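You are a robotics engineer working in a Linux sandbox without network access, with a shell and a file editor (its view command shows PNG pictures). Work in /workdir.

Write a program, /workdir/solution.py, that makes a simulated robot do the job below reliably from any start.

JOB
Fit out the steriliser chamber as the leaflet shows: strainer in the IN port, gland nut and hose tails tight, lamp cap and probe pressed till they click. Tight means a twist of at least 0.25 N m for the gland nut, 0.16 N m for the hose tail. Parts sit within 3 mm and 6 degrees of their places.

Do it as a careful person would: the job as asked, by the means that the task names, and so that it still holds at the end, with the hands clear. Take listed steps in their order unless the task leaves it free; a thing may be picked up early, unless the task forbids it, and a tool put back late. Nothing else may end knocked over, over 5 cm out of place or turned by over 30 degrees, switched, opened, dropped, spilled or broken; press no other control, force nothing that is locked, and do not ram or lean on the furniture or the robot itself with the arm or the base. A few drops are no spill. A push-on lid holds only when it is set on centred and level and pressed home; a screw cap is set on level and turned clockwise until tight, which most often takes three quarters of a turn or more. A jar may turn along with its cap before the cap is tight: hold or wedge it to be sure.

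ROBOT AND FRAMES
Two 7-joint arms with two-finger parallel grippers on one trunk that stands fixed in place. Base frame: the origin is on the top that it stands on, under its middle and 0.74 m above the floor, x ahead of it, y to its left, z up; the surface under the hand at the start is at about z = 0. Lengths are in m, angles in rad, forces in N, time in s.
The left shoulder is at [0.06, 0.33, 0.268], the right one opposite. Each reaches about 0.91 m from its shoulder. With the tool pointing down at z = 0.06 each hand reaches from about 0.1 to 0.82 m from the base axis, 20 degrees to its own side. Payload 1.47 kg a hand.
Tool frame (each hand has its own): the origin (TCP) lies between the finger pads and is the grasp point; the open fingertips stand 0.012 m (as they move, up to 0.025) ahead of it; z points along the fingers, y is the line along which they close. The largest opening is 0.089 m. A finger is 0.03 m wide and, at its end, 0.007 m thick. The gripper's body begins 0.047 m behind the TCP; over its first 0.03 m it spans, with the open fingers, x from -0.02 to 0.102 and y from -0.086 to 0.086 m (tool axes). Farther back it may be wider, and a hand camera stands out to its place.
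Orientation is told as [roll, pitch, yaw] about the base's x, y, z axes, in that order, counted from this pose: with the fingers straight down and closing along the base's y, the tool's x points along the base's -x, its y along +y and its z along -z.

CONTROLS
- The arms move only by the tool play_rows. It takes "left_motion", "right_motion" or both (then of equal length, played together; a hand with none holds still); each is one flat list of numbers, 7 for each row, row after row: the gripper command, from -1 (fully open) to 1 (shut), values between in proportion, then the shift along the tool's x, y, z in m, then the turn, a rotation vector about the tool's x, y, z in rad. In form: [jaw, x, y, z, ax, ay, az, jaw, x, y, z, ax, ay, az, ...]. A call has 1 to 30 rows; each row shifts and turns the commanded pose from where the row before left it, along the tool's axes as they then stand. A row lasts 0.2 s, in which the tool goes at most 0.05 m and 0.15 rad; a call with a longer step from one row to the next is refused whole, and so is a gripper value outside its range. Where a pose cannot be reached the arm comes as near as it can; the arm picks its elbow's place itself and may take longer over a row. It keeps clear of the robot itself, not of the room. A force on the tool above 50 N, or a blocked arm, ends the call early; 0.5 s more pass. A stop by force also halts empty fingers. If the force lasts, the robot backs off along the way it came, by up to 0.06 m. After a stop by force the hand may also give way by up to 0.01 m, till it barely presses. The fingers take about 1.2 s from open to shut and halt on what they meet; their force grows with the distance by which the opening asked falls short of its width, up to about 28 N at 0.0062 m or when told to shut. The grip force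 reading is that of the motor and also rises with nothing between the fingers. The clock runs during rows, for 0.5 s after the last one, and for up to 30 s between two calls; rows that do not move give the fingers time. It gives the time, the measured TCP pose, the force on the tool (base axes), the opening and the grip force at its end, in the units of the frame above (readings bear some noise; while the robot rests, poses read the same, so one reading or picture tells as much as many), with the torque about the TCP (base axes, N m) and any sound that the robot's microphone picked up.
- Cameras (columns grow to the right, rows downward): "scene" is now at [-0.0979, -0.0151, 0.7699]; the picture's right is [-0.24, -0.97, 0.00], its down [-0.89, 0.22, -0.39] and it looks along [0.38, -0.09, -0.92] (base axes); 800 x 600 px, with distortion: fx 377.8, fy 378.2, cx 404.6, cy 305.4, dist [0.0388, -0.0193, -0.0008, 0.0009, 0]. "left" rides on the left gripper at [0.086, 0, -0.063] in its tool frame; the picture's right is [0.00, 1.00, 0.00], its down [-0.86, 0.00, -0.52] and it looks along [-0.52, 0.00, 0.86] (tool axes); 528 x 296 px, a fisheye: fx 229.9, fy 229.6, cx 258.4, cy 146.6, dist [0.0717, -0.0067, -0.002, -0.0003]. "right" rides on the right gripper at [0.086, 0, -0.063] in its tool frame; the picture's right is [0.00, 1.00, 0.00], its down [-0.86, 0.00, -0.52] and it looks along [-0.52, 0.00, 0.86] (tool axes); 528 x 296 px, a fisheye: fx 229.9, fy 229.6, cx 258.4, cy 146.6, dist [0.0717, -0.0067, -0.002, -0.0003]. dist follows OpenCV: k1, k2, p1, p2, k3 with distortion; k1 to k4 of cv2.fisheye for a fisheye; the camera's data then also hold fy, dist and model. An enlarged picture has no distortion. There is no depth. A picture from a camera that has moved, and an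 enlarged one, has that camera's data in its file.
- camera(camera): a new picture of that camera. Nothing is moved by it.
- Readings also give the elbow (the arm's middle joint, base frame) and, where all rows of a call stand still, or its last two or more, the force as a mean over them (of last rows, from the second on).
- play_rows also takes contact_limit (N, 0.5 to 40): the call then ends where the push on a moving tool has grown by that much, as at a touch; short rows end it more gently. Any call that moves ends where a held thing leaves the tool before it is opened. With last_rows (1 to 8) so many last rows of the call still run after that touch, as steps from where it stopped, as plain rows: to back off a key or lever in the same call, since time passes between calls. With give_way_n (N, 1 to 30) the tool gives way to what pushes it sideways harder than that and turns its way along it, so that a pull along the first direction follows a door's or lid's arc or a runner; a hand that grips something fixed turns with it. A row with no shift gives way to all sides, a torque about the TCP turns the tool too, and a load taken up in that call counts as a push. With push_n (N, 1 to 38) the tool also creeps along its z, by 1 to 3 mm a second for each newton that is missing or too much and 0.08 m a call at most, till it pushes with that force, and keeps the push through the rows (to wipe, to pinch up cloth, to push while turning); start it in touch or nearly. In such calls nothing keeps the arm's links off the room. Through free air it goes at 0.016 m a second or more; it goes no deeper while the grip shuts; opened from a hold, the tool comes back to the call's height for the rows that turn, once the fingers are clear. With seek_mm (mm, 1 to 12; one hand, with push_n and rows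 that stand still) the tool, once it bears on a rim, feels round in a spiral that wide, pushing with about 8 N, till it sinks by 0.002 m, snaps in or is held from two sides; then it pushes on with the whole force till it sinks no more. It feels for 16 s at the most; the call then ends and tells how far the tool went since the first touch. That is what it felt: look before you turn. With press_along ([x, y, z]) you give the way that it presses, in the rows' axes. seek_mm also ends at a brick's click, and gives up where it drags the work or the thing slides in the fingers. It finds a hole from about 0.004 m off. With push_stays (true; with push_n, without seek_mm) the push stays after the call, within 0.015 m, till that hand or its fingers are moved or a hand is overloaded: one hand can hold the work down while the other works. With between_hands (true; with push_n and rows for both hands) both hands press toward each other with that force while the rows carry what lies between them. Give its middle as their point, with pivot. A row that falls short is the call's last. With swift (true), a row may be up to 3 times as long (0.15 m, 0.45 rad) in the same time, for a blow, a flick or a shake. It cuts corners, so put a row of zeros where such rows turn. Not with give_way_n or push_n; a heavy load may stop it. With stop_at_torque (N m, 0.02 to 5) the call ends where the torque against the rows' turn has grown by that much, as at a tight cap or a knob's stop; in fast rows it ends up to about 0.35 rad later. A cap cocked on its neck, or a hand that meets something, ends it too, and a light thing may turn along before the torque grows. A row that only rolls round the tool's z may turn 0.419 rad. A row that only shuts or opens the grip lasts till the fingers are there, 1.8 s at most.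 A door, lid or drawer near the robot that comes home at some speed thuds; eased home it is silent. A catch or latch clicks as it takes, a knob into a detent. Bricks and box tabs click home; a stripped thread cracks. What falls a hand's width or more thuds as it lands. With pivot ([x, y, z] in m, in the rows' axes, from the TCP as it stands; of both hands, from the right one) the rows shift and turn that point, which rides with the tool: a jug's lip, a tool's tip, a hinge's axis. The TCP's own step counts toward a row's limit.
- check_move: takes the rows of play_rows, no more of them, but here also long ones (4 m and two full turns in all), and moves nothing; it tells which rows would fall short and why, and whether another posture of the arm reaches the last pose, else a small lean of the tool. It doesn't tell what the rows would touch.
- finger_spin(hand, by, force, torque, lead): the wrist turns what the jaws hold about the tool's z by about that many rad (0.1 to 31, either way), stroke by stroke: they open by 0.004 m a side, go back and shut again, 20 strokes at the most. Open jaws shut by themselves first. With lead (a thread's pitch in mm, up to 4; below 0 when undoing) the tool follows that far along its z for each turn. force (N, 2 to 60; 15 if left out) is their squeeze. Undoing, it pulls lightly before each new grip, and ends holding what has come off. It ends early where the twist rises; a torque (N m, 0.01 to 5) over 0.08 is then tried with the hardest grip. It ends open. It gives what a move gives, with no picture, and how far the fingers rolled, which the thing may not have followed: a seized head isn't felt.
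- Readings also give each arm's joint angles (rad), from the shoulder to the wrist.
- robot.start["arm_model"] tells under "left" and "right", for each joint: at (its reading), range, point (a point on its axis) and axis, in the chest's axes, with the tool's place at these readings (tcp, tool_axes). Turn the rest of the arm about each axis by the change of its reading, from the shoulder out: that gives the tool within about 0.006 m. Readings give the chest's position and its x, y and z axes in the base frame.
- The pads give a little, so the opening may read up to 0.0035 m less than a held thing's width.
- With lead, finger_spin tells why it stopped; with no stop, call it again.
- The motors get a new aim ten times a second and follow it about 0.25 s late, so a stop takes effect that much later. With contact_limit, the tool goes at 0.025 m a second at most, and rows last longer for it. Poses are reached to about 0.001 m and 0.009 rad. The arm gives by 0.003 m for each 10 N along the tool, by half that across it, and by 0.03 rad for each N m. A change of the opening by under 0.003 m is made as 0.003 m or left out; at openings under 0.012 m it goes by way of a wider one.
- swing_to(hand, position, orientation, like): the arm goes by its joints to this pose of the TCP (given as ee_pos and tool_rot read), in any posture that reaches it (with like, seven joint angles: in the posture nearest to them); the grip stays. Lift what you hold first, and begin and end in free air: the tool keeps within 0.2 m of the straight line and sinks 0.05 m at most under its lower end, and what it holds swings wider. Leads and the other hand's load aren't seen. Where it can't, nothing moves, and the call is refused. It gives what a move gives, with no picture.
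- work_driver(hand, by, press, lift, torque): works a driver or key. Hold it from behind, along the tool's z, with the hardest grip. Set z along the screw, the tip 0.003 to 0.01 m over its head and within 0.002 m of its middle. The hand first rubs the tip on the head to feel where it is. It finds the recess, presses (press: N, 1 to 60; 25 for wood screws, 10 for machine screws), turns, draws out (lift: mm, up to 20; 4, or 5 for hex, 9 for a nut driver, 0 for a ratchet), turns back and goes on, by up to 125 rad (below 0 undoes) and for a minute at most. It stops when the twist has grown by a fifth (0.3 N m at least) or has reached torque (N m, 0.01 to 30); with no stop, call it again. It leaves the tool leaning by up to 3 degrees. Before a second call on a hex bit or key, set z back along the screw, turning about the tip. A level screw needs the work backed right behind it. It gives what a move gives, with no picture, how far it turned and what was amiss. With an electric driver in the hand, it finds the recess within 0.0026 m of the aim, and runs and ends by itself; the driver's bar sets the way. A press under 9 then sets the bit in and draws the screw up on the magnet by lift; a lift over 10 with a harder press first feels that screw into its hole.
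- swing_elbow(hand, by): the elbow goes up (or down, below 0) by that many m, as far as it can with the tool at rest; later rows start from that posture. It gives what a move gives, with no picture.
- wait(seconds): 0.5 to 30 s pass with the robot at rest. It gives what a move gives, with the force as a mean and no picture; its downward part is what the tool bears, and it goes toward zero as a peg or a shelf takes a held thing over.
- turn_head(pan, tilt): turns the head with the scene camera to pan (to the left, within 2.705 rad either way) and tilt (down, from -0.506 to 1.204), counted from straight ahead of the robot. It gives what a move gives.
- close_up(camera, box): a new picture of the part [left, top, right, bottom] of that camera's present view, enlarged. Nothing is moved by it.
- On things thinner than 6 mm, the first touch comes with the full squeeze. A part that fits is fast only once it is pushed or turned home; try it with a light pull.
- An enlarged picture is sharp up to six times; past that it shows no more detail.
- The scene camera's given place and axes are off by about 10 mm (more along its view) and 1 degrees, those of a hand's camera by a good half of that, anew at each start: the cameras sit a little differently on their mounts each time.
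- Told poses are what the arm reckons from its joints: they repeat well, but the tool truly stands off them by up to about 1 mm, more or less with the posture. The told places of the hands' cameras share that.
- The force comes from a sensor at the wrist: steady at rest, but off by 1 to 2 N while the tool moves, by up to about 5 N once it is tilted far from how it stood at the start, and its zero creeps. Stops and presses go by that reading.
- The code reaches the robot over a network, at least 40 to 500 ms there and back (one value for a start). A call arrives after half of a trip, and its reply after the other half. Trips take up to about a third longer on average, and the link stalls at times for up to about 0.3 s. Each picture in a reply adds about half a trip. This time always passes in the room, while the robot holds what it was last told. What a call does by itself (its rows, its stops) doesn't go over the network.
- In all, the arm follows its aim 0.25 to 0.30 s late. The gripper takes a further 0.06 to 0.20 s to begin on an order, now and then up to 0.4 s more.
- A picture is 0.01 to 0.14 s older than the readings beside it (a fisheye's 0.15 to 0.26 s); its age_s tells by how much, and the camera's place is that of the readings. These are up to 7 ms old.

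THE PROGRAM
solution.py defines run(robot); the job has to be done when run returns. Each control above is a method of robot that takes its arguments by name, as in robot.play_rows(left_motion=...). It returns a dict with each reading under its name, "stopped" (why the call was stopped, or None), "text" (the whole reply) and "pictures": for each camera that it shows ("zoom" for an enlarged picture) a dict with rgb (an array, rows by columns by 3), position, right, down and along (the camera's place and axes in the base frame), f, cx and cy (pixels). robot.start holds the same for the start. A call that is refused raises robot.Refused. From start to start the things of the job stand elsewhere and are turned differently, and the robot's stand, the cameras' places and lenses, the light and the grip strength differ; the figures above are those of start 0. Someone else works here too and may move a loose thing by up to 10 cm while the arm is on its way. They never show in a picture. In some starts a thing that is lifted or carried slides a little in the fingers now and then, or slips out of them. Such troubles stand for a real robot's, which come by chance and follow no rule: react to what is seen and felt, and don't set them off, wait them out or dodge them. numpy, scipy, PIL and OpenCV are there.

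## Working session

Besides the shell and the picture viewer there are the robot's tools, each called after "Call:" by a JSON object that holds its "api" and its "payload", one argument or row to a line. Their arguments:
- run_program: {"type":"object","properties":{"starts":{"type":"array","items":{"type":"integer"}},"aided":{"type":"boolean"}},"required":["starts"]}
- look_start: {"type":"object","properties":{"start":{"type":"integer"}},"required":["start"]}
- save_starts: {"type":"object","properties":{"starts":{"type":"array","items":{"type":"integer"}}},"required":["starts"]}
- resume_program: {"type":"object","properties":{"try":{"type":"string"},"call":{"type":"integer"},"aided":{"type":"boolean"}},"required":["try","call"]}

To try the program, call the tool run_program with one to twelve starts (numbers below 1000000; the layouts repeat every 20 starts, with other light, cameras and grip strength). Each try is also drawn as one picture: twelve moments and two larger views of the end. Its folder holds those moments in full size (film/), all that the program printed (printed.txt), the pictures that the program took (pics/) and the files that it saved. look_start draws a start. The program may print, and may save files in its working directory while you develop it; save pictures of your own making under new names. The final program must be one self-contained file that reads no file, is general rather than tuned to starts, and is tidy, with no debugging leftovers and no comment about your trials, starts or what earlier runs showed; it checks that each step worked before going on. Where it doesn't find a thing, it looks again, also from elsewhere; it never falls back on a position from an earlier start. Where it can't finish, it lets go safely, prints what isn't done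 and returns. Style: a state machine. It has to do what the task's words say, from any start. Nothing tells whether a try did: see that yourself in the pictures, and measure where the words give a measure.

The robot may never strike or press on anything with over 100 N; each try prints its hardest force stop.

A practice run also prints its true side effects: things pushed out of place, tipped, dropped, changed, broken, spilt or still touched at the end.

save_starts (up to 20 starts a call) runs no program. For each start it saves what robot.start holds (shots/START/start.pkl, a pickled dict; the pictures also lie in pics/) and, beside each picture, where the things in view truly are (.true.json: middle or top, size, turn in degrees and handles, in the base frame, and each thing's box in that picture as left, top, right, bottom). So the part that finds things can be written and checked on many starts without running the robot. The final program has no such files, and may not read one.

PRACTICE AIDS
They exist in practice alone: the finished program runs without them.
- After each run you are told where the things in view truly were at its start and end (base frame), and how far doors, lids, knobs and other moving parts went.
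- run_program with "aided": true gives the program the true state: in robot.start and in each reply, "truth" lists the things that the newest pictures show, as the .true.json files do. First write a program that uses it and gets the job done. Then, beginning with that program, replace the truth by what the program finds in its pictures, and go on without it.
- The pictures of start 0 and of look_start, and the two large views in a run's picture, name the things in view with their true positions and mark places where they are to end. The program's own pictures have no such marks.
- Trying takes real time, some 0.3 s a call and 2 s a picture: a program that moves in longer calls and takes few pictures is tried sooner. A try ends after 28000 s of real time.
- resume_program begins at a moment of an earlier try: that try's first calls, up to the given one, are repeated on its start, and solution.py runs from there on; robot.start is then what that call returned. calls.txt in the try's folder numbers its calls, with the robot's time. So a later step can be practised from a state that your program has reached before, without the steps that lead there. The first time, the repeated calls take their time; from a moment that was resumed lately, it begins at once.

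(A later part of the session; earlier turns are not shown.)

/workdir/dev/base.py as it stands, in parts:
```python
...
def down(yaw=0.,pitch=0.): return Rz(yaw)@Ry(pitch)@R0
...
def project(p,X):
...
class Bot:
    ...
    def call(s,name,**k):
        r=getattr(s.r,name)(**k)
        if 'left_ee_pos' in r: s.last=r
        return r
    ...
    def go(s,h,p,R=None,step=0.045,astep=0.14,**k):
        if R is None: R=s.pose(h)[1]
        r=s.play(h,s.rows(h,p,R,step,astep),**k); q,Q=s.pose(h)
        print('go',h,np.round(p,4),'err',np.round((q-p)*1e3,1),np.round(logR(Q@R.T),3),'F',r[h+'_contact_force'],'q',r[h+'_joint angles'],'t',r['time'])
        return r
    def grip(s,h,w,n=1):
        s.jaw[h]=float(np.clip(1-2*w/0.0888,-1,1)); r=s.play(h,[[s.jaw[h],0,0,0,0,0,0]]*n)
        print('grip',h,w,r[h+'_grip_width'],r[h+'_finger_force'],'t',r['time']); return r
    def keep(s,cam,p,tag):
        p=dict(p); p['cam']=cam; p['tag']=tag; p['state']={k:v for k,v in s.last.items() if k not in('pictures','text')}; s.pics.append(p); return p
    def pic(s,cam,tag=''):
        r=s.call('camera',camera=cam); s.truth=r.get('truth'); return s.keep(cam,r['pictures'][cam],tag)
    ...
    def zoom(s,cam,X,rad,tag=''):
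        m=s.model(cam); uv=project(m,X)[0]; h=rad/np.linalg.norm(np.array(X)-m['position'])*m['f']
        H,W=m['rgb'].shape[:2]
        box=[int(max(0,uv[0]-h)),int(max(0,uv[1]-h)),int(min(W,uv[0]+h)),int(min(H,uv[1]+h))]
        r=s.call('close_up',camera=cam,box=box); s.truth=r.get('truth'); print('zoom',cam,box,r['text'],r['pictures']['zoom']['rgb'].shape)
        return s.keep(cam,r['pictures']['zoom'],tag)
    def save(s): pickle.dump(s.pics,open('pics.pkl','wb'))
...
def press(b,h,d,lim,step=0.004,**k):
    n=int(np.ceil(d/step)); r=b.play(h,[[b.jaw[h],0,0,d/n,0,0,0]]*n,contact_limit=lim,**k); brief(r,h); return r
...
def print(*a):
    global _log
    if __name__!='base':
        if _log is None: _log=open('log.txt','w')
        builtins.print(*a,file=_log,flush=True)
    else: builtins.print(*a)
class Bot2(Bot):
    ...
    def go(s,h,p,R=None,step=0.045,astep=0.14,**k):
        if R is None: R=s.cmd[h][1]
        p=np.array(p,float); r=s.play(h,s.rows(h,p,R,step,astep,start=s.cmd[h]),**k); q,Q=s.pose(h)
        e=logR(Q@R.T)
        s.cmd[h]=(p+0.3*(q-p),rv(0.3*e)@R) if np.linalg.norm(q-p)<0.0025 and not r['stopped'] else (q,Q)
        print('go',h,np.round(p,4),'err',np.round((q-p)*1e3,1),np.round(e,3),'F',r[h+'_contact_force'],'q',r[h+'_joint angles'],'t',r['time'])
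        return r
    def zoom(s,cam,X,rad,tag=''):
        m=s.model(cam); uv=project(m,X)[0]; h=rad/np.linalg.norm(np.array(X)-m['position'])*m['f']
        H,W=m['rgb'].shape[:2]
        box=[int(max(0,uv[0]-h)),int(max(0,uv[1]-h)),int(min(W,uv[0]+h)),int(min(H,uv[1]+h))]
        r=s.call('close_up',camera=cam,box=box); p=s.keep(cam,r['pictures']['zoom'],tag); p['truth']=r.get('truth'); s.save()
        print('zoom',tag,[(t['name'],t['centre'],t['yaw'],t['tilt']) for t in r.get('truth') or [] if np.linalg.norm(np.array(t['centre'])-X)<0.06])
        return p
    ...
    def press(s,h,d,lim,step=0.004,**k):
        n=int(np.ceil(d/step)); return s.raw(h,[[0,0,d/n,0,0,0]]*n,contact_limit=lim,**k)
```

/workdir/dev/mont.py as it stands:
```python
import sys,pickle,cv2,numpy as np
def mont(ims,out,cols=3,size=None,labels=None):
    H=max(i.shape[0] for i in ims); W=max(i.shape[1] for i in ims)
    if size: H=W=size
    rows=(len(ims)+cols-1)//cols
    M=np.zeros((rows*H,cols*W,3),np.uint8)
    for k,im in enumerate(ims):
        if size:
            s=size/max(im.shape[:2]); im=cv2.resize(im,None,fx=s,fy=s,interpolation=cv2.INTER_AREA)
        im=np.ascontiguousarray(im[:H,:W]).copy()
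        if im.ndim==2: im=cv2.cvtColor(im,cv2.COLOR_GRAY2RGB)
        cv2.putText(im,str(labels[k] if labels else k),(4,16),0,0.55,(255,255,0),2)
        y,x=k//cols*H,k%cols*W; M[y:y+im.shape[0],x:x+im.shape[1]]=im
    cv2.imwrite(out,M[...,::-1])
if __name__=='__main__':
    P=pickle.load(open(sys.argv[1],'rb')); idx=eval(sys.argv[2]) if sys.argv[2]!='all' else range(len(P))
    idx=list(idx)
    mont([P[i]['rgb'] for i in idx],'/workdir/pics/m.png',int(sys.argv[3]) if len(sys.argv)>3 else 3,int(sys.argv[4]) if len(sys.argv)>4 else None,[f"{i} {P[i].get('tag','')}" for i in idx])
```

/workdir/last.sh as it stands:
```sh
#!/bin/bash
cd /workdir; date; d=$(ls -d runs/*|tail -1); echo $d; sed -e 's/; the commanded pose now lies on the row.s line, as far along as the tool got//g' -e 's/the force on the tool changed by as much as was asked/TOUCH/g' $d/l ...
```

```bash
cd /workdir; ./last.sh xx 5
```

```text
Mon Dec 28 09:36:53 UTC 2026
runs/008_start0
go right [ 0.3215 -0.0721  0.148 ] err [ 1.7 -0.2 -0.1] [-0.006 -0.     0.002] F [-0.1, 0.1, 0.1] q [0.609, -0.227, 0.168, 2.524, 0.045, 0.846, -1.401] t 54.2
zoom over [('quartz sleeve', [0.321, -0.07, 0.068], -82.0, 0), ('sleeve seal', [0.322, -0.071, 0.124], -90.0, 1)]
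    56.6 stopped in row 6 (right hand): TOUCH p [0.3226, -0.0726, 0.1412] rot [-0.003, -0.005, -0.998] F [0.0, 0.2, 0.1] T [-0.01, 0.0, -0.01] w 0.0328 2.6 ["stopped in row 6 (right hand): TOUCH"]
zoom on [('quartz sleeve', [0.32, -0.07, 0.068], -83.0, 1), ('sleeve seal', [0.322, -0.071, 0.119], -90.0, 24)]
grip right 0.042 0.0416 0.0 t 58.4
go right [ 0.32   -0.0724  0.16  ] err [0.2 0.  0.8] [ 0.004 -0.003  0.002] F [0.0, 0.2, 0.0] q [0.613, -0.265, 0.164, 2.52, 0.056, 0.88, -1.407] t 59.4
zoom left [('quartz sleeve', [0.32, -0.071, 0.068], -83.0, 0), ('sleeve seal', [0.321, -0.071, 0.117], -88.0, 22)]
grip right 0.065 0.0648 0.0 t 61.4
go right [ 0.28 -0.25  0.18] err [0.7 0.8 0.3] [ 0.002  0.008 -0.001] F [0.1, 0.0, 0.3] q [0.4, -0.838, -0.049, 2.848, -0.037, 1.136, -1.459] t 64.0
go right [ 0.24 -0.42  0.15] err [-0.3  0.6 -0.2] [0.009 0.002 0.001] F [-0.1, 0.3, -0.2] q [-0.07, -1.061, -0.417, 2.988, -0.38, 1.206, -1.682] t 65.6
go right [ 0.1833 -0.46    0.1   ] err [-1.1 -0.4  0.2] [0.002 0.002 0.003] F [-0.1, 0.1, 0.3] q [-0.382, -1.173, -0.616, 3.14, -0.614, 1.176, -1.929] t 67.5
go right [ 0.1833 -0.46    0.0286] err [-0.5  0.4 -0.2] [-0.002  0.     0.   ] F [0.1, 0.3, 0.2] q [-0.073, -1.25, -1.375, 3.159, -1.382, 1.246, -1.595] t 69.2
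grip right 0.0 0.0 20.6 t 71.2
go right [ 0.1833 -0.46    0.15  ] err [0.  0.4 0.2] [-0.005 -0.003 -0.002] F [0.0, -0.1, 0.0] q [0.037, -1.504, -0.759, 2.99, -0.764, 1.613, -1.609] t 72.6
zoom nut []
go right [ 0.27 -0.35  0.18] err [ 0.4 -0.1 -0.7] [-0.007  0.002 -0.002] F [-0.2, 0.5, 0.2] q [0.489, -1.093, -0.513, 2.882, -0.471, 1.328, -1.18] t 74.7
go right [ 0.321  -0.0724  0.16  ] err [ 1.   0.1 -0.3] [-0.007  0.002 -0.002] F [-0.3, 0.5, 0.2] q [0.963, -0.251, -0.182, 2.506, -0.063, 0.888, -0.712] t 76.8
zoom over [('quartz sleeve', [0.32, -0.071, 0.068], -83.0, 0), ('sleeve seal', [0.321, -0.071, 0.117], -88.0, 22)]
51 77.1 s close_up
```

View /workdir/pics/m.png

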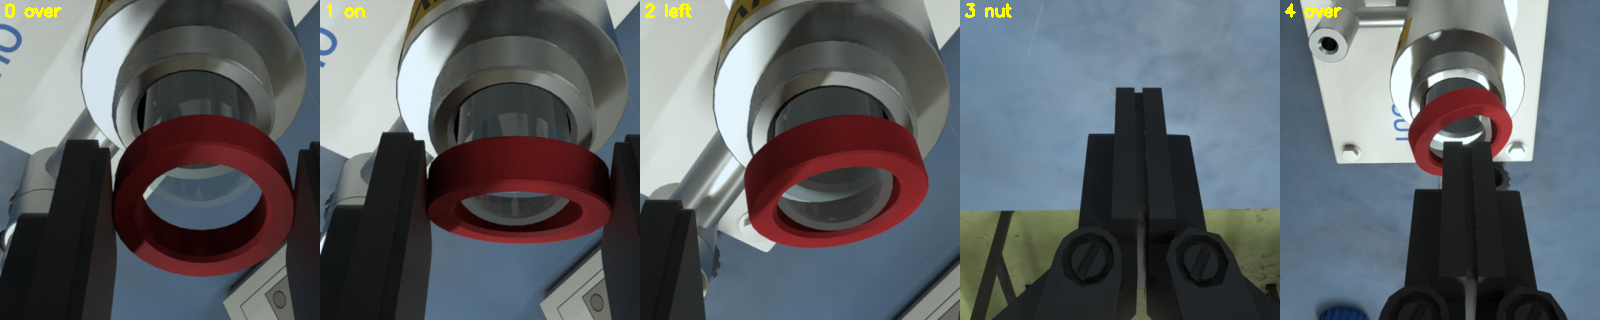

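```bash
cd /workdir/dev && cat > e7.py <<'EOF'
def run(robot):
    b=Bot2(robot); h='right'; b.jaw[h]=1
    C=np.array([0.3200,-0.0724,0]); off=np.array([0.0003,-0.002,0])
    R=down(-1.6)
    b.go(h,C+[0.001,0.0,0.152],R)
    b.press(h,0.012,3,0.001); b.zoom(h,C+[0,0,0.11],0.03,'on')
    b.go(h,C+[0,0,0.165],R); b.zoom(h,C+[0,0,0.11],0.03,'left')
    b.grip(h,0.065)
    N=np.array([0.204,-0.402,0])+off; R=down(-1.6)
    b.go(h,[0.27,-0.35,0.15],R); b.go(h,N+[0,0,0.1],R); b.zoom(h,N+[0,0,0.01],0.04,'nut')
    b.go(h,N+[0,0,0.006+0.0226],R); b.grip(h,0.0)
    b.go(h,N+[0,0,0.15],R);  b.zoom(h,N+[0,0,0.135],0.04,'nut')
    b.go(h,[0.27,-0.35,0.18],R); b.go(h,C+[0.001,0,0.16],R); b.zoom(h,C+[0,0,0.125],0.045,'over')
    b.press(h,0.04,4,0.003); b.zoom(h,C+[0,0,0.11],0.04,'on')
EOF
cat base.py e7.py > ../solution.py
```

```text
(no output)
```

Call:
{"api": "resume_program", "payload": {
  "try": "008_start0",
  "call": 51,
  "aided": true
}}

```text
start 0: the program ran to its end; ended at 103 s after 18 calls; force stops 0; side effects: uv sleeve is still touched; picture: runs/009_start0/film.png
truly, at the start (base frame, m): quartz sleeve middle [0.315, 0.234, 0.056], turned -81.0 degrees; sleeve seal middle [0.164, 0.012, 0.004], turned -90.0 degrees; purple lamp middle [0.324, 0.18, 0.065], turned -81.0 degrees; inlet strainer middle [0.093, 0.019, 0.016], turned 146.0 degrees; gland nut middle [0.183, -0.458, 0.011], turned 147.0 degrees; lamp cap middle [0.29, -0.334, 0.016], turned 112.0 degrees; hose tail middle [0.334, -0.213, 0.016], turned -102.0 degrees; hose tail middle [0.192, -0.082, 0.016], turned -137.0 degrees; temperature probe middle [0.417, 0.341, 0.01], turned 9.0 degrees; leaflet middle [0.536, -0.012, 0.133], turned -90.0 degrees; lamp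 block middle [0.327, 0.16, 0.014], turned -81.0 degrees
truly, at the end (base frame, m): quartz sleeve middle [0.32, -0.071, 0.068], turned -83.0 degrees; sleeve seal middle [0.32, -0.07, 0.109], turned -83.0 degrees; purple lamp middle [0.324, 0.18, 0.065], turned -81.0 degrees; inlet strainer middle [0.093, 0.019, 0.016], turned 146.0 degrees; gland nut middle [0.204, -0.402, 0.011], turned 148.0 degrees; lamp cap middle [0.29, -0.334, 0.016], turned 112.0 degrees; hose tail middle [0.334, -0.213, 0.016], turned -102.0 degrees; hose tail middle [0.192, -0.082, 0.016], turned -137.0 degrees; temperature probe middle [0.417, 0.341, 0.01], turned 9.0 degrees; leaflet middle [0.536, -0.012, 0.133], turned -90.0 degrees; lamp block middle [0.327, 0.16, 0.014], turned -81.0 degrees; thread tape middle [0.57, 0.38, 0.008], turned -90.0 degrees; pipe tee middle [0.608, 0.474, 0.013], turned -60.0 degrees
```

```bash
cd /workdir; ./last.sh xx 6 260
```

```text
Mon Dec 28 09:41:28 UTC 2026
runs/009_start0
go right [ 0.321  -0.0724  0.152 ] err [-0.6 -0.9 -0.5] [ 0.     0.    -0.002] F [0.1, 0.6, 0.0] q [0.962, -0.246, -0.182, 2.531, -0.058, 0.853, -0.716] t 78.4
    81.5 stopped in row 12 (right hand): TOUCH p [0.321, -0.0733, 0.1422] rot [0.0, 0.0, -1.602] F [-0.1, 0.1, 0.8] T [0.0, -0.01, 0.0] w 0.0 22.4 ["stopped in row 12 (right hand): TOUCH"]
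zoom on [('quartz sleeve', [0.32, -0.071, 0.068], -83.0, 0), ('sleeve seal', [0.319, -0.07, 0.109], -83.0, 0)]
go right [ 0.32   -0.0724  0.165 ] err [-0.8  0.2  0.1] [ 0.002 -0.002 -0.002] F [-0.1, 0.3, 0.1] q [0.958, -0.272, -0.171, 2.512, -0.059, 0.899, -0.71] t 82.9
zoom left [('quartz sleeve', [0.32, -0.071, 0.068], -83.0, 0), ('sleeve seal', [0.319, -0.07, 0.109], -83.0, 0)]
grip right 0.065 0.0653 0.0 t 85.5
go right [ 0.27 -0.35  0.15] err [ 1.2 -0.1  0.4] [0. 0. 0.] F [0.0, 0.4, 0.2] q [0.421, -1.04, -0.525, 2.953, -0.48, 1.206, -1.223] t 88.5
go right [ 0.2043 -0.404   0.1   ] err [ 1.5  0.2 -0.2] [ 0.005 -0.004 -0.001] F [0.0, 0.3, 0.2] q [0.087, -1.438, -0.801, 3.161, -0.798, 1.421, -1.442] t 89.9
zoom nut [('gland nut', [0.204, -0.402, 0.011], 148.0, 0)]
go right [ 0.2043 -0.404   0.0286] err [ 1.4 -0.1 34.8] [0.002 0.002 0.001] F [0.2, 0.2, -0.1] q [0.342, -2.021, -1.389, 3.163, -1.377, 2.018, -1.176] t 91.6
grip right 0.0 0.0 22.6 t 93.4
go right [ 0.2043 -0.404   0.15  ] err [-0.3 -0.1  0.2] [0.    0.    0.001] F [0.4, 0.2, 0.0] q [0.536, -1.761, -0.801, 2.995, -0.829, 1.861, -1.115] t 94.7
zoom nut []
go right [ 0.27 -0.35  0.18] err [-1.3 -0.6 -0.6] [ 0.     0.    -0.001] F [0.0, 0.4, 0.0] q [0.901, -1.396, -0.778, 2.84, -0.764, 1.613, -0.852] t 97.3
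go right [ 0.321  -0.0724  0.16  ] err [-0.5  0.   0. ] [-0.003  0.     0.   ] F [0.3, 0.4, 0.2] q [1.778, -0.44, -0.958, 2.494, -0.44, 0.965, -0.41] t 99.5
zoom over [('quartz sleeve', [0.32, -0.071, 0.068], -83.0, 0), ('sleeve seal', [0.319, -0.07, 0.109], -83.0, 0)]
    102.4 stopped in row 8 (right hand): TOUCH p [0.3206, -0.0723, 0.1423] rot [0.0, 0.0, -1.601] F [0.1, 0.2, 0.7] T [0.0, 0.01, -0.01] w 0.0 22.1 ["stopped in row 8 (right hand): TOUCH"]
zoom on [('quartz sleeve', [0.32, -0.071, 0.068], -83.0, 0), ('sleeve seal', [0.32, -0.07, 0.109], -83.0, 0)]
69 102.6 s close_up
```

View /workdir/pics/m.png

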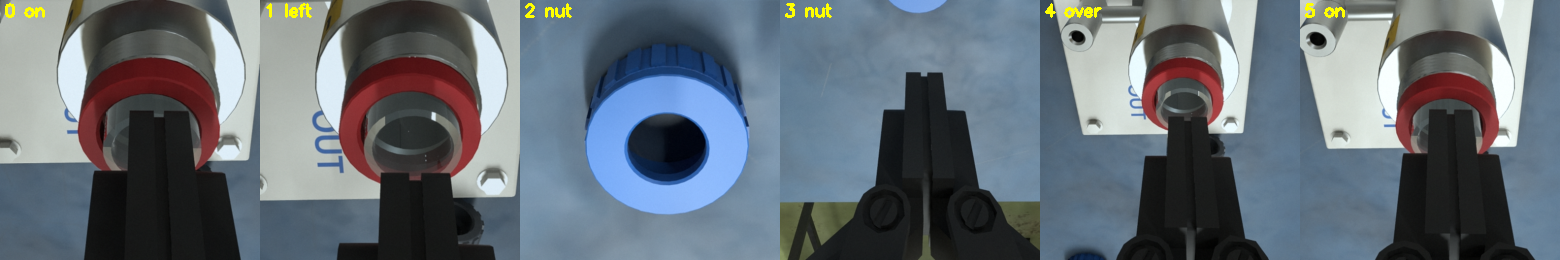

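```bash
cd /workdir/dev && cat > e8.py <<'EOF'
def find_plate(p):
    xs=np.arange(0.1,0.6,0.002); ys=np.arange(-0.5,0.4,0.002); X,Y=np.meshgrid(xs,ys,indexing='ij')
    uv=project(p,np.c_[X.ravel(),Y.ravel(),np.full(X.size,0.01)]).reshape(X.shape+(2,)).astype(np.float32)
    im=cv2.remap(p['rgb'],uv[...,0],uv[...,1],cv2.INTER_LINEAR).astype(np.float32).min(2)
    k=np.zeros((68+16,115+16),np.float32)-1; k[8:-8,8:-8]=0; k/=-k.sum(); k2=np.zeros_like(k); k2[8:-8,8:-8]=1; k2[14:-14,14:-14]=0; k+=k2/k2.sum()
    s=cv2.filter2D(im,-1,k); i,j=np.unravel_index(s.argmax(),s.shape); return np.array([xs[i]+0.0175,ys[j],0])
def cyl(b,h,p,yaw,pitch=0):
    b.go(h,p,down(yaw,pitch))
def run(robot):
    b=Bot2(robot); b.st=robot.start; sg={'left':1,'right':-1}
    def both(P):
        rows={h:b.rows(h,*P[h],start=b.cmd[h]) for h in P}; n=max(len(r) for r in rows.values())
        for h in P:
            rows[h]+= [[b.jaw[h],0,0,0,0,0,0]]*(n-len(rows[h])); b.cmd[h]=(np.array(P[h][0],float),P[h][1])
        b.call('play_rows',**{h+'_motion':[float(x) for r in rows[h] for x in r] for h in P})
    def box(cam,bx,tag):
        r=b.call('close_up',camera=cam,box=[int(x) for x in bx]); p=b.keep(cam,r['pictures']['zoom'],tag); p['truth']=r.get('truth')
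    both({h:([0.36,0.5*sg[h],0.36],down(0,0.5)) for h in sg})
    for h in sg:
        b.pic(h,'survey'); box(h,[130,100,398,296],'fingers')
    sc=b.pic('scene','survey'); sc['truth']=b.truth
    C=find_plate(sc); print('plate',C)
    def sz(X,rad,tag):
        uv=project(sc,X)[0]; k=rad/np.linalg.norm(np.array(X)-sc['position'])*sc['f']
        if 0<uv[0]<800 and 0<uv[1]<600: box('scene',[max(0,uv[0]-k),max(0,uv[1]-k),min(800,uv[0]+k),min(600,uv[1]+k)],tag)
    sz(C+[0,0,0.03],0.16,'chamber')
    for t in sc['truth']:
        if t['name'] in('hose tail','lamp cap','temperature probe','inlet strainer'): sz(t['centre'],0.06,t['name'])
        if t['name']=='lamp block': sz(np.array(t['centre'])+[0,0,0.03],0.14,t['name'])
    for h in sg:
        b.jaw[h]=1-2*0.03/0.0888
        for k,(yaw,pitch,d) in enumerate([(0,0.5,0.3),(1.3*sg[h],0,0.24)]):
            R=down(yaw,pitch); al=R@np.array([-0.517,0,0.856]); p=C+[0,0,0.05]-al*d-R@[0.086,0,-0.063]
            b.go(h,p,R); b.zoom(h,C+[0,0,0.04],0.13,'cal')
            if k==0: box(h,[200,150,320,296],'fingers'); b.pic(h,'survey')
            b.jaw[h]=1-2*0.01/0.0888
        box(h,[200,150,320,296],'fingers'); b.pic(h,'survey')
        b.go(h,[0.3,0.4*sg[h],0.3],down(1.5*sg[h]))
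    b.go('right',[0.3,-0.4,0.3],down(-1.5,-0.6)); b.pic('right','mast')
    b.save()
EOF
cat base.py e8.py > ../solution.py
```

```text
(no output)
```

Call:
{"api": "run_program", "payload": {
  "starts": [0,1,2,3,4,5,6,7,8,9],
  "aided": true
}}

```text
start 0: the program ran to its end; ended at 34 s after 32 calls; force stops 0; side effects: none; picture: runs/010_start0/film.png
truly, at the start (base frame, m): quartz sleeve middle [0.315, 0.234, 0.056], turned -81.0 degrees; sleeve seal middle [0.164, 0.012, 0.004], turned -90.0 degrees; purple lamp middle [0.324, 0.18, 0.065], turned -81.0 degrees; inlet strainer middle [0.093, 0.019, 0.016], turned 146.0 degrees; gland nut middle [0.183, -0.458, 0.011], turned 147.0 degrees; lamp cap middle [0.29, -0.334, 0.016], turned 112.0 degrees; hose tail middle [0.334, -0.213, 0.016], turned -102.0 degrees; hose tail middle [0.192, -0.082, 0.016], turned -137.0 degrees; temperature probe middle [0.417, 0.341, 0.01], turned 9.0 degrees; leaflet middle [0.536, -0.012, 0.133], turned -90.0 degrees; lamp block middle [0.327, 0.16, 0.014], turned -81.0 degrees
truly, at the end (base frame, m): quartz sleeve middle [0.315, 0.234, 0.056], turned -81.0 degrees; sleeve seal middle [0.164, 0.012, 0.004], turned -90.0 degrees; purple lamp middle [0.324, 0.18, 0.065], turned -81.0 degrees; inlet strainer middle [0.093, 0.019, 0.016], turned 146.0 degrees; gland nut middle [0.183, -0.458, 0.011], turned 147.0 degrees; lamp cap middle [0.29, -0.334, 0.016], turned 112.0 degrees; hose tail middle [0.334, -0.213, 0.016], turned -102.0 degrees; hose tail middle [0.192, -0.082, 0.016], turned -137.0 degrees; temperature probe middle [0.417, 0.341, 0.01], turned 9.0 degrees; lamp block middle [0.327, 0.16, 0.014], turned -81.0 degrees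; parts box middle [0.58, -0.53, 0.058], turned -96.0 degrees; thread tape middle [0.57, 0.38, 0.008], turned -90.0 degrees; pipe tee middle [0.608, 0.474, 0.013], turned -60.0 degrees

start 1: the program crashed; ended at 0 s after 1 calls; force stops 0; side effects: none; picture: runs/010_start1/film.png
truly, at the start (base frame, m): quartz sleeve middle [0.375, 0.306, 0.056], turned -107.0 degrees; sleeve seal middle [0.199, -0.053, 0.004], turned -15.0 degrees; purple lamp middle [0.359, 0.254, 0.065], turned -107.0 degrees; inlet strainer middle [0.216, 0.127, 0.016], turned 122.0 degrees; gland nut middle [0.38, -0.275, 0.011], turned -50.0 degrees; lamp cap middle [0.442, -0.189, 0.016], turned 148.0 degrees; hose tail middle [0.079, -0.086, 0.016], turned -119.0 degrees; hose tail middle [0.315, -0.36, 0.016], turned -166.0 degrees; temperature probe middle [0.218, 0.01, 0.01], turned 10.0 degrees; lamp block middle [0.353, 0.235, 0.014], turned -107.0 degrees; leaflet middle [0.598, 0.039, 0.133], turned -87.0 degrees
truly, at the end (base frame, m): quartz sleeve middle [0.375, 0.306, 0.056], turned -107.0 degrees; sleeve seal middle [0.199, -0.053, 0.004], turned -15.0 degrees; purple lamp middle [0.359, 0.254, 0.065], turned -107.0 degrees; inlet strainer middle [0.216, 0.127, 0.016], turned 122.0 degrees; gland nut middle [0.38, -0.275, 0.011], turned -50.0 degrees; lamp cap middle [0.442, -0.189, 0.016], turned 148.0 degrees; hose tail middle [0.079, -0.086, 0.016], turned -119.0 degrees; hose tail middle [0.315, -0.36, 0.016], turned -166.0 degrees; temperature probe middle [0.218, 0.01, 0.01], turned 10.0 degrees; lamp block middle [0.353, 0.235, 0.014], turned -107.0 degrees; leaflet middle [0.598, 0.039, 0.133], turned -87.0 degrees
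Traceback (most recent call last):
  File "solution.py", line 143, in run
    both({h:([0.36,0.5*sg[h],0.36],down(0,0.5)) for h in sg})
    ~~~~^^^^^^^^^^^^^^^^^^^^^^^^^^^^^^^^^^^^^^^^^^^^^^^^^^^^^
  File "solution.py", line 140, in both
    b.call('play_rows',**{h+'_motion':[float(x) for r in rows[h] for x in r] for h in P})
    ~~~~~~^^^^^^^^^^^^^^^^^^^^^^^^^^^^^^^^^^^^^^^^^^^^^^^^^^^^^^^^^^^^^^^^^^^^^^^^^^^^^^^
  File "solution.py", line 38, in call
    r=getattr(s.r,name)(**k)
Refused: -1.0022522522522523 is not a number from -1 to 1

start 2: the program ran to its end; ended at 26 s after 32 calls; force stops 0; side effects: none; picture: runs/010_start2/film.png
truly, at the start (base frame, m): quartz sleeve middle [0.299, 0.241, 0.056], turned -113.0 degrees; sleeve seal middle [0.092, -0.051, 0.004], turned -86.0 degrees; purple lamp middle [0.277, 0.19, 0.065], turned -113.0 degrees; inlet strainer middle [0.173, 0.113, 0.016], turned -166.0 degrees; gland nut middle [0.261, -0.225, 0.011], turned -98.0 degrees; lamp cap middle [0.168, -0.143, 0.016], turned 165.0 degrees; hose tail middle [0.03, -0.093, 0.016], turned -32.0 degrees; hose tail middle [0.292, -0.332, 0.016], turned -22.0 degrees; temperature probe middle [0.12, 0.121, 0.01], turned -81.0 degrees; leaflet middle [0.469, 0.029, 0.133], turned -87.0 degrees; lamp block middle [0.27, 0.172, 0.014], turned -113.0 degrees; thread tape middle [0.52, 0.38, 0.008], turned -90.0 degrees; pipe tee middle [0.558, 0.474, 0.013], turned -60.0 degrees
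truly, at the end (base frame, m): quartz sleeve middle [0.299, 0.241, 0.056], turned -113.0 degrees; sleeve seal middle [0.092, -0.051, 0.004], turned -86.0 degrees; purple lamp middle [0.277, 0.19, 0.065], turned -113.0 degrees; inlet strainer middle [0.173, 0.113, 0.016], turned -166.0 degrees; gland nut middle [0.261, -0.225, 0.011], turned -98.0 degrees; lamp cap middle [0.168, -0.143, 0.016], turned 165.0 degrees; hose tail middle [0.03, -0.093, 0.016], turned -32.0 degrees; hose tail middle [0.292, -0.332, 0.016], turned -22.0 degrees; temperature probe middle [0.12, 0.121, 0.01], turned -81.0 degrees; parts box middle [0.53, -0.53, 0.058], turned -96.0 degrees; thread tape middle [0.52, 0.38, 0.008], turned -90.0 degrees; lamp block middle [0.27, 0.172, 0.014], turned -113.0 degrees; pipe tee middle [0.558, 0.474, 0.013], turned -60.0 degrees

start 3: the program ran to its end; ended at 40 s after 32 calls; force stops 0; side effects: none; picture: runs/010_start3/film.png
truly, at the start (base frame, m): quartz sleeve middle [0.417, 0.253, 0.056], turned -115.0 degrees; sleeve seal middle [0.468, 0.026, 0.004], turned 119.0 degrees; purple lamp middle [0.394, 0.203, 0.065], turned -115.0 degrees; inlet strainer middle [0.471, -0.057, 0.016], turned -139.0 degrees; gland nut middle [0.249, -0.166, 0.011], turned -81.0 degrees; lamp cap middle [0.32, -0.424, 0.016], turned 112.0 degrees; hose tail middle [0.305, -0.249, 0.016], turned -58.0 degrees; hose tail middle [0.402, -0.324, 0.016], turned -119.0 degrees; temperature probe middle [0.153, 0.035, 0.01], turned -173.0 degrees; lamp block middle [0.386, 0.185, 0.014], turned -115.0 degrees; leaflet middle [0.614, -0.089, 0.133], turned -87.0 degrees
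truly, at the end (base frame, m): quartz sleeve middle [0.417, 0.253, 0.056], turned -115.0 degrees; sleeve seal middle [0.468, 0.026, 0.004], turned 119.0 degrees; purple lamp middle [0.394, 0.203, 0.065], turned -115.0 degrees; inlet strainer middle [0.471, -0.057, 0.016], turned -139.0 degrees; gland nut middle [0.249, -0.166, 0.011], turned -81.0 degrees; lamp cap middle [0.32, -0.424, 0.016], turned 112.0 degrees; hose tail middle [0.305, -0.249, 0.016], turned -58.0 degrees; hose tail middle [0.402, -0.324, 0.016], turned -119.0 degrees; temperature probe middle [0.153, 0.035, 0.01], turned -173.0 degrees; lamp block middle [0.386, 0.185, 0.014], turned -115.0 degrees; parts box middle [0.63, -0.53, 0.058], turned -96.0 degrees; thread tape middle [0.62, 0.38, 0.008], turned -90.0 degrees

start 4: the program ran to its end; ended at 35 s after 32 calls; force stops 0; side effects: none; picture: runs/010_start4/film.png
truly, at the start (base frame, m): quartz sleeve middle [0.36, 0.215, 0.056], turned -90.0 degrees; sleeve seal middle [0.244, -0.139, 0.004], turned -137.0 degrees; purple lamp middle [0.36, 0.16, 0.065], turned -90.0 degrees; inlet strainer middle [0.281, 0.196, 0.016], turned 111.0 degrees; gland nut middle [0.263, -0.339, 0.011], turned -161.0 degrees; lamp cap middle [0.189, -0.394, 0.016], turned -172.0 degrees; hose tail middle [0.411, -0.368, 0.016], turned 131.0 degrees; hose tail middle [0.44, -0.077, 0.016], turned 77.0 degrees; temperature probe middle [0.191, 0.074, 0.01], turned 149.0 degrees; lamp block middle [0.36, 0.14, 0.014], turned -90.0 degrees; leaflet middle [0.595, -0.043, 0.133], turned -93.0 degrees
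truly, at the end (base frame, m): quartz sleeve middle [0.36, 0.215, 0.056], turned -90.0 degrees; sleeve seal middle [0.244, -0.139, 0.004], turned -137.0 degrees; purple lamp middle [0.36, 0.16, 0.065], turned -90.0 degrees; inlet strainer middle [0.281, 0.196, 0.016], turned 111.0 degrees; gland nut middle [0.263, -0.339, 0.011], turned -161.0 degrees; lamp cap middle [0.189, -0.394, 0.016], turned -172.0 degrees; hose tail middle [0.411, -0.368, 0.016], turned 131.0 degrees; hose tail middle [0.44, -0.077, 0.016], turned 77.0 degrees; temperature probe middle [0.191, 0.074, 0.01], turned 149.0 degrees; lamp block middle [0.36, 0.14, 0.014], turned -90.0 degrees; thread tape middle [0.62, 0.33, 0.008], turned -90.0 degrees; parts box middle [0.63, -0.58, 0.058], turned -96.0 degrees

start 5: the program crashed; ended at 0 s after 1 calls; force stops 0; side effects: none; picture: runs/010_start5/film.png
truly, at the start (base frame, m): quartz sleeve middle [0.194, 0.188, 0.056], turned -55.0 degrees; sleeve seal middle [0.334, -0.496, 0.004], turned 28.0 degrees; purple lamp middle [0.225, 0.143, 0.065], turned -55.0 degrees; inlet strainer middle [0.166, -0.022, 0.016], turned 2.0 degrees; gland nut middle [0.332, -0.324, 0.011], turned -142.0 degrees; lamp cap middle [0.172, -0.518, 0.016], turned -30.0 degrees; hose tail middle [0.181, -0.452, 0.016], turned 56.0 degrees; hose tail middle [0.212, -0.332, 0.016], turned -39.0 degrees; temperature probe middle [0.354, 0.036, 0.01], turned -104.0 degrees; lamp block middle [0.237, 0.127, 0.014], turned -55.0 degrees; leaflet middle [0.555, -0.24, 0.133], turned -93.0 degrees; thread tape middle [0.57, 0.28, 0.008], turned -90.0 degrees
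truly, at the end (base frame, m): quartz sleeve middle [0.194, 0.188, 0.056], turned -55.0 degrees; sleeve seal middle [0.334, -0.496, 0.004], turned 28.0 degrees; purple lamp middle [0.225, 0.143, 0.065], turned -55.0 degrees; inlet strainer middle [0.166, -0.022, 0.016], turned 2.0 degrees; gland nut middle [0.332, -0.324, 0.011], turned -142.0 degrees; lamp cap middle [0.172, -0.518, 0.016], turned -30.0 degrees; hose tail middle [0.181, -0.452, 0.016], turned 56.0 degrees; hose tail middle [0.212, -0.332, 0.016], turned -39.0 degrees; temperature probe middle [0.354, 0.036, 0.01], turned -104.0 degrees; lamp block middle [0.237, 0.127, 0.014], turned -55.0 degrees; leaflet middle [0.555, -0.24, 0.133], turned -93.0 degrees; thread tape middle [0.57, 0.28, 0.008], turned -90.0 degrees
Traceback (most recent call last):
  File "solution.py", line 143, in run
    both({h:([0.36,0.5*sg[h],0.36],down(0,0.5)) for h in sg})
    ~~~~^^^^^^^^^^^^^^^^^^^^^^^^^^^^^^^^^^^^^^^^^^^^^^^^^^^^^
  File "solution.py", line 140, in both
    b.call('play_rows',**{h+'_motion':[float(x) for r in rows[h] for x in r] for h in P})
    ~~~~~~^^^^^^^^^^^^^^^^^^^^^^^^^^^^^^^^^^^^^^^^^^^^^^^^^^^^^^^^^^^^^^^^^^^^^^^^^^^^^^^
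  File "solution.py", line 38, in call
    r=getattr(s.r,name)(**k)
Refused: -1.0022522522522523 is not a number from -1 to 1

start 6: the program ran to its end; ended at 34 s after 33 calls; force stops 0; side effects: none; picture: runs/010_start6/film.png
truly, at the start (base frame, m): quartz sleeve middle [0.354, 0.326, 0.056], turned -99.0 degrees; sleeve seal middle [0.225, -0.236, 0.004], turned 173.0 degrees; purple lamp middle [0.345, 0.272, 0.065], turned -99.0 degrees; inlet strainer middle [0.32, 0.394, 0.016], turned 119.0 degrees; gland nut middle [0.241, -0.32, 0.011], turned -165.0 degrees; lamp cap middle [0.151, -0.384, 0.016], turned -144.0 degrees; hose tail middle [0.048, -0.139, 0.016], turned 27.0 degrees; hose tail middle [0.406, -0.202, 0.016], turned -78.0 degrees; temperature probe middle [0.21, 0.166, 0.01], turned 114.0 degrees; leaflet middle [0.557, -0.077, 0.133], turned -87.0 degrees; lamp block middle [0.342, 0.252, 0.014], turned -99.0 degrees
truly, at the end (base frame, m): quartz sleeve middle [0.354, 0.326, 0.056], turned -99.0 degrees; sleeve seal middle [0.225, -0.236, 0.004], turned 173.0 degrees; purple lamp middle [0.345, 0.272, 0.065], turned -99.0 degrees; inlet strainer middle [0.32, 0.394, 0.016], turned 119.0 degrees; gland nut middle [0.241, -0.32, 0.011], turned -165.0 degrees; lamp cap middle [0.151, -0.384, 0.016], turned -144.0 degrees; hose tail middle [0.048, -0.139, 0.016], turned 27.0 degrees; hose tail middle [0.406, -0.202, 0.016], turned -78.0 degrees; temperature probe middle [0.21, 0.166, 0.01], turned 114.0 degrees; lamp block middle [0.342, 0.252, 0.014], turned -99.0 degrees; parts box middle [0.58, -0.48, 0.058], turned -96.0 degrees; thread tape middle [0.57, 0.43, 0.008], turned -90.0 degrees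; pipe tee middle [0.608, 0.524, 0.013], turned -60.0 degrees

start 7: the program ran to its end; ended at 28 s after 32 calls; force stops 0; side effects: none; picture: runs/010_start7/film.png
truly, at the start (base frame, m): quartz sleeve middle [0.213, 0.226, 0.056], turned -114.0 degrees; sleeve seal middle [0.172, -0.288, 0.004], turned -62.0 degrees; purple lamp middle [0.191, 0.176, 0.065], turned -114.0 degrees; inlet strainer middle [0.383, 0.079, 0.016], turned 64.0 degrees; gland nut middle [0.321, -0.513, 0.011], turned 24.0 degrees; lamp cap middle [0.118, -0.43, 0.016], turned 34.0 degrees; hose tail middle [0.271, -0.257, 0.016], turned -173.0 degrees; hose tail middle [0.163, -0.16, 0.016], turned -85.0 degrees; temperature probe middle [0.338, 0.264, 0.01], turned -82.0 degrees; leaflet middle [0.531, -0.084, 0.133], turned -98.0 degrees; lamp block middle [0.183, 0.157, 0.014], turned -114.0 degrees; thread tape middle [0.57, 0.38, 0.008], turned -90.0 degrees
truly, at the end (base frame, m): quartz sleeve middle [0.213, 0.226, 0.056], turned -114.0 degrees; sleeve seal middle [0.172, -0.288, 0.004], turned -62.0 degrees; purple lamp middle [0.191, 0.176, 0.065], turned -114.0 degrees; inlet strainer middle [0.383, 0.079, 0.016], turned 64.0 degrees; gland nut middle [0.321, -0.513, 0.011], turned 24.0 degrees; lamp cap middle [0.118, -0.43, 0.016], turned 34.0 degrees; hose tail middle [0.271, -0.257, 0.016], turned -173.0 degrees; hose tail middle [0.163, -0.16, 0.016], turned -85.0 degrees; temperature probe middle [0.338, 0.264, 0.01], turned -82.0 degrees; parts box middle [0.58, -0.53, 0.058], turned -96.0 degrees; lamp block middle [0.183, 0.157, 0.014], turned -114.0 degrees; thread tape middle [0.57, 0.38, 0.008], turned -90.0 degrees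; pipe tee middle [0.608, 0.474, 0.013], turned -60.0 degrees; leaflet middle [0.531, -0.084, 0.133], turned -98.0 degrees

start 8: the program crashed; ended at 0 s after 1 calls; force stops 0; side effects: none; picture: runs/010_start8/film.png
truly, at the start (base frame, m): quartz sleeve middle [0.36, 0.262, 0.056], turned -83.0 degrees; sleeve seal middle [0.169, -0.3, 0.004], turned 54.0 degrees; purple lamp middle [0.367, 0.208, 0.065], turned -83.0 degrees; inlet strainer middle [0.221, -0.093, 0.016], turned 134.0 degrees; gland nut middle [0.117, -0.209, 0.011], turned -179.0 degrees; lamp cap middle [0.379, -0.461, 0.016], turned 150.0 degrees; hose tail middle [0.434, -0.31, 0.016], turned -58.0 degrees; hose tail middle [0.344, -0.573, 0.016], turned 80.0 degrees; temperature probe middle [0.239, 0.08, 0.01], turned 111.0 degrees; lamp block middle [0.369, 0.188, 0.014], turned -83.0 degrees; leaflet middle [0.618, -0.114, 0.133], turned -89.0 degrees
truly, at the end (base frame, m): quartz sleeve middle [0.36, 0.262, 0.056], turned -83.0 degrees; sleeve seal middle [0.169, -0.3, 0.004], turned 54.0 degrees; purple lamp middle [0.367, 0.208, 0.065], turned -83.0 degrees; inlet strainer middle [0.221, -0.093, 0.016], turned 134.0 degrees; gland nut middle [0.117, -0.209, 0.011], turned -179.0 degrees; lamp cap middle [0.379, -0.461, 0.016], turned 150.0 degrees; hose tail middle [0.434, -0.31, 0.016], turned -58.0 degrees; hose tail middle [0.344, -0.573, 0.016], turned 80.0 degrees; temperature probe middle [0.239, 0.08, 0.01], turned 111.0 degrees; lamp block middle [0.369, 0.188, 0.014], turned -83.0 degrees; leaflet middle [0.618, -0.114, 0.133], turned -89.0 degrees
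Traceback (most recent call last):
  File "solution.py", line 143, in run
    both({h:([0.36,0.5*sg[h],0.36],down(0,0.5)) for h in sg})
    ~~~~^^^^^^^^^^^^^^^^^^^^^^^^^^^^^^^^^^^^^^^^^^^^^^^^^^^^^
  File "solution.py", line 140, in both
    b.call('play_rows',**{h+'_motion':[float(x) for r in rows[h] for x in r] for h in P})
    ~~~~~~^^^^^^^^^^^^^^^^^^^^^^^^^^^^^^^^^^^^^^^^^^^^^^^^^^^^^^^^^^^^^^^^^^^^^^^^^^^^^^^
  File "solution.py", line 38, in call
    r=getattr(s.r,name)(**k)
Refused: -1.0045045045045042 is not a number from -1 to 1

start 9: the program ran to its end; ended at 27 s after 32 calls; force stops 0; side effects: none; picture: runs/010_start9/film.png
truly, at the start (base frame, m): quartz sleeve middle [0.289, 0.122, 0.056], turned -73.0 degrees; sleeve seal middle [0.513, -0.497, 0.004], turned -111.0 degrees; purple lamp middle [0.306, 0.069, 0.065], turned -73.0 degrees; inlet strainer middle [0.483, 0.014, 0.016], turned 44.0 degrees; gland nut middle [0.408, -0.318, 0.011], turned -38.0 degrees; lamp cap middle [0.347, -0.601, 0.016], turned -106.0 degrees; hose tail middle [0.162, -0.211, 0.016], turned 111.0 degrees; hose tail middle [0.246, -0.327, 0.016], turned 135.0 degrees; temperature probe middle [0.26, -0.121, 0.01], turned 43.0 degrees; lamp block middle [0.311, 0.05, 0.014], turned -73.0 degrees
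truly, at the end (base frame, m): quartz sleeve middle [0.289, 0.122, 0.056], turned -73.0 degrees; sleeve seal middle [0.513, -0.497, 0.004], turned -111.0 degrees; purple lamp middle [0.306, 0.069, 0.065], turned -73.0 degrees; inlet strainer middle [0.483, 0.014, 0.016], turned 44.0 degrees; gland nut middle [0.408, -0.318, 0.011], turned -38.0 degrees; lamp cap middle [0.347, -0.601, 0.016], turned -106.0 degrees; hose tail middle [0.162, -0.211, 0.016], turned 111.0 degrees; hose tail middle [0.246, -0.327, 0.016], turned 135.0 degrees; temperature probe middle [0.26, -0.121, 0.01], turned 43.0 degrees; leaflet middle [0.615, -0.189, 0.133], turned -87.0 degrees
```

```bash
cd /workdir; ls -ld --time-style=full-iso runs/010*; tail -qn1 runs/010*/calls.txt; cat runs/010_start3/log.txt | cut -c1-200
```

```text
drwxr-xr-x 4 agent agent 4096 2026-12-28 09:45:42.987066885 +0000 runs/010_start0
drwxr-xr-x 4 agent agent 4096 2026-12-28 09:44:19.127070651 +0000 runs/010_start1
drwxr-xr-x 4 agent agent 4096 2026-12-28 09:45:24.871067698 +0000 runs/010_start2
drwxr-xr-x 4 agent agent 4096 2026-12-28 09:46:19.439065248 +0000 runs/010_start3
drwxr-xr-x 4 agent agent 4096 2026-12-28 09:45:42.867066890 +0000 runs/010_start4
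drwxr-xr-x 4 agent agent 4096 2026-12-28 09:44:19.039070655 +0000 runs/010_start5
drwxr-xr-x 4 agent agent 4096 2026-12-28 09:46:08.243065751 +0000 runs/010_start6
drwxr-xr-x 4 agent agent 4096 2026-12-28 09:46:27.967064865 +0000 runs/010_start7
drwxr-xr-x 4 agent agent 4096 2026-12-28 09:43:42.559072293 +0000 runs/010_start8
drwxr-xr-x 4 agent agent 4096 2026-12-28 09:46:25.779064963 +0000 runs/010_start9
32 33.7 s camera
32 25.6 s camera
32 39.8 s camera
32 35.2 s camera
33 34.0 s camera
32 28.1 s camera
32 27.2 s camera
plate [ 0.3875 -0.074   0.    ]
go left [ 0.4198 -0.074   0.2532] err [-2.4 17.8  3.7] [-0.001  0.001 -0.002] F [0.3, -0.6, -0.4] q [3.061, -1.075, -1.609, 1.23, -0.609, 1.873, -1.869] t 13.6
zoom cal []
go left [ 0.3773 -0.1107  0.1924] err [1.6 0.7 0.3] [-0.001 -0.002  0.004] F [0.2, 0.0, -0.2] q [3.051, -0.693, -1.82, 1.758, -0.707, 1.267, -0.428] t 18.4
zoom cal []
go left [0.3 0.4 0.3] err [-1.1  0.1  0. ] [-0.007  0.001 -0.002] F [0.1, 0.2, 0.1] q [1.264, -1.449, -0.672, 2.388, -0.754, 2.026, -0.873] t 23.6
go right [ 0.4198 -0.074   0.2532] err [ 0.8 -0.6 -0.3] [0.004 0.001 0.002] F [-0.3, -0.2, 0.1] q [2.602, -0.672, -1.765, 1.639, -0.271, 1.703, -2.232] t 27.3
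zoom cal []
go right [ 0.3773 -0.0373  0.1924] err [ 0.4  0.6 -0.3] [-0.004 -0.001  0.002] F [0.0, 0.2, 0.3] q [1.866, -0.176, -1.08, 2.236, -0.188, 1.0, -0.949] t 32.8
zoom cal []
go right [ 0.3 -0.4  0.3] err [-0.8  0.  -1.3] [ 0.004 -0.001 -0.007] F [-0.3, -0.2, 0.2] q [1.0, -1.257, -0.667, 2.426, -0.651, 1.827, -1.068] t 37.4
go right [ 0.3 -0.4  0.3] err [0.  0.5 0.2] [ 0.001 -0.003 -0.001] F [0.2, 0.2, -0.1] q [1.016, -0.97, -0.438, 2.545, -0.831, 1.902, -0.934] t 39.3
```

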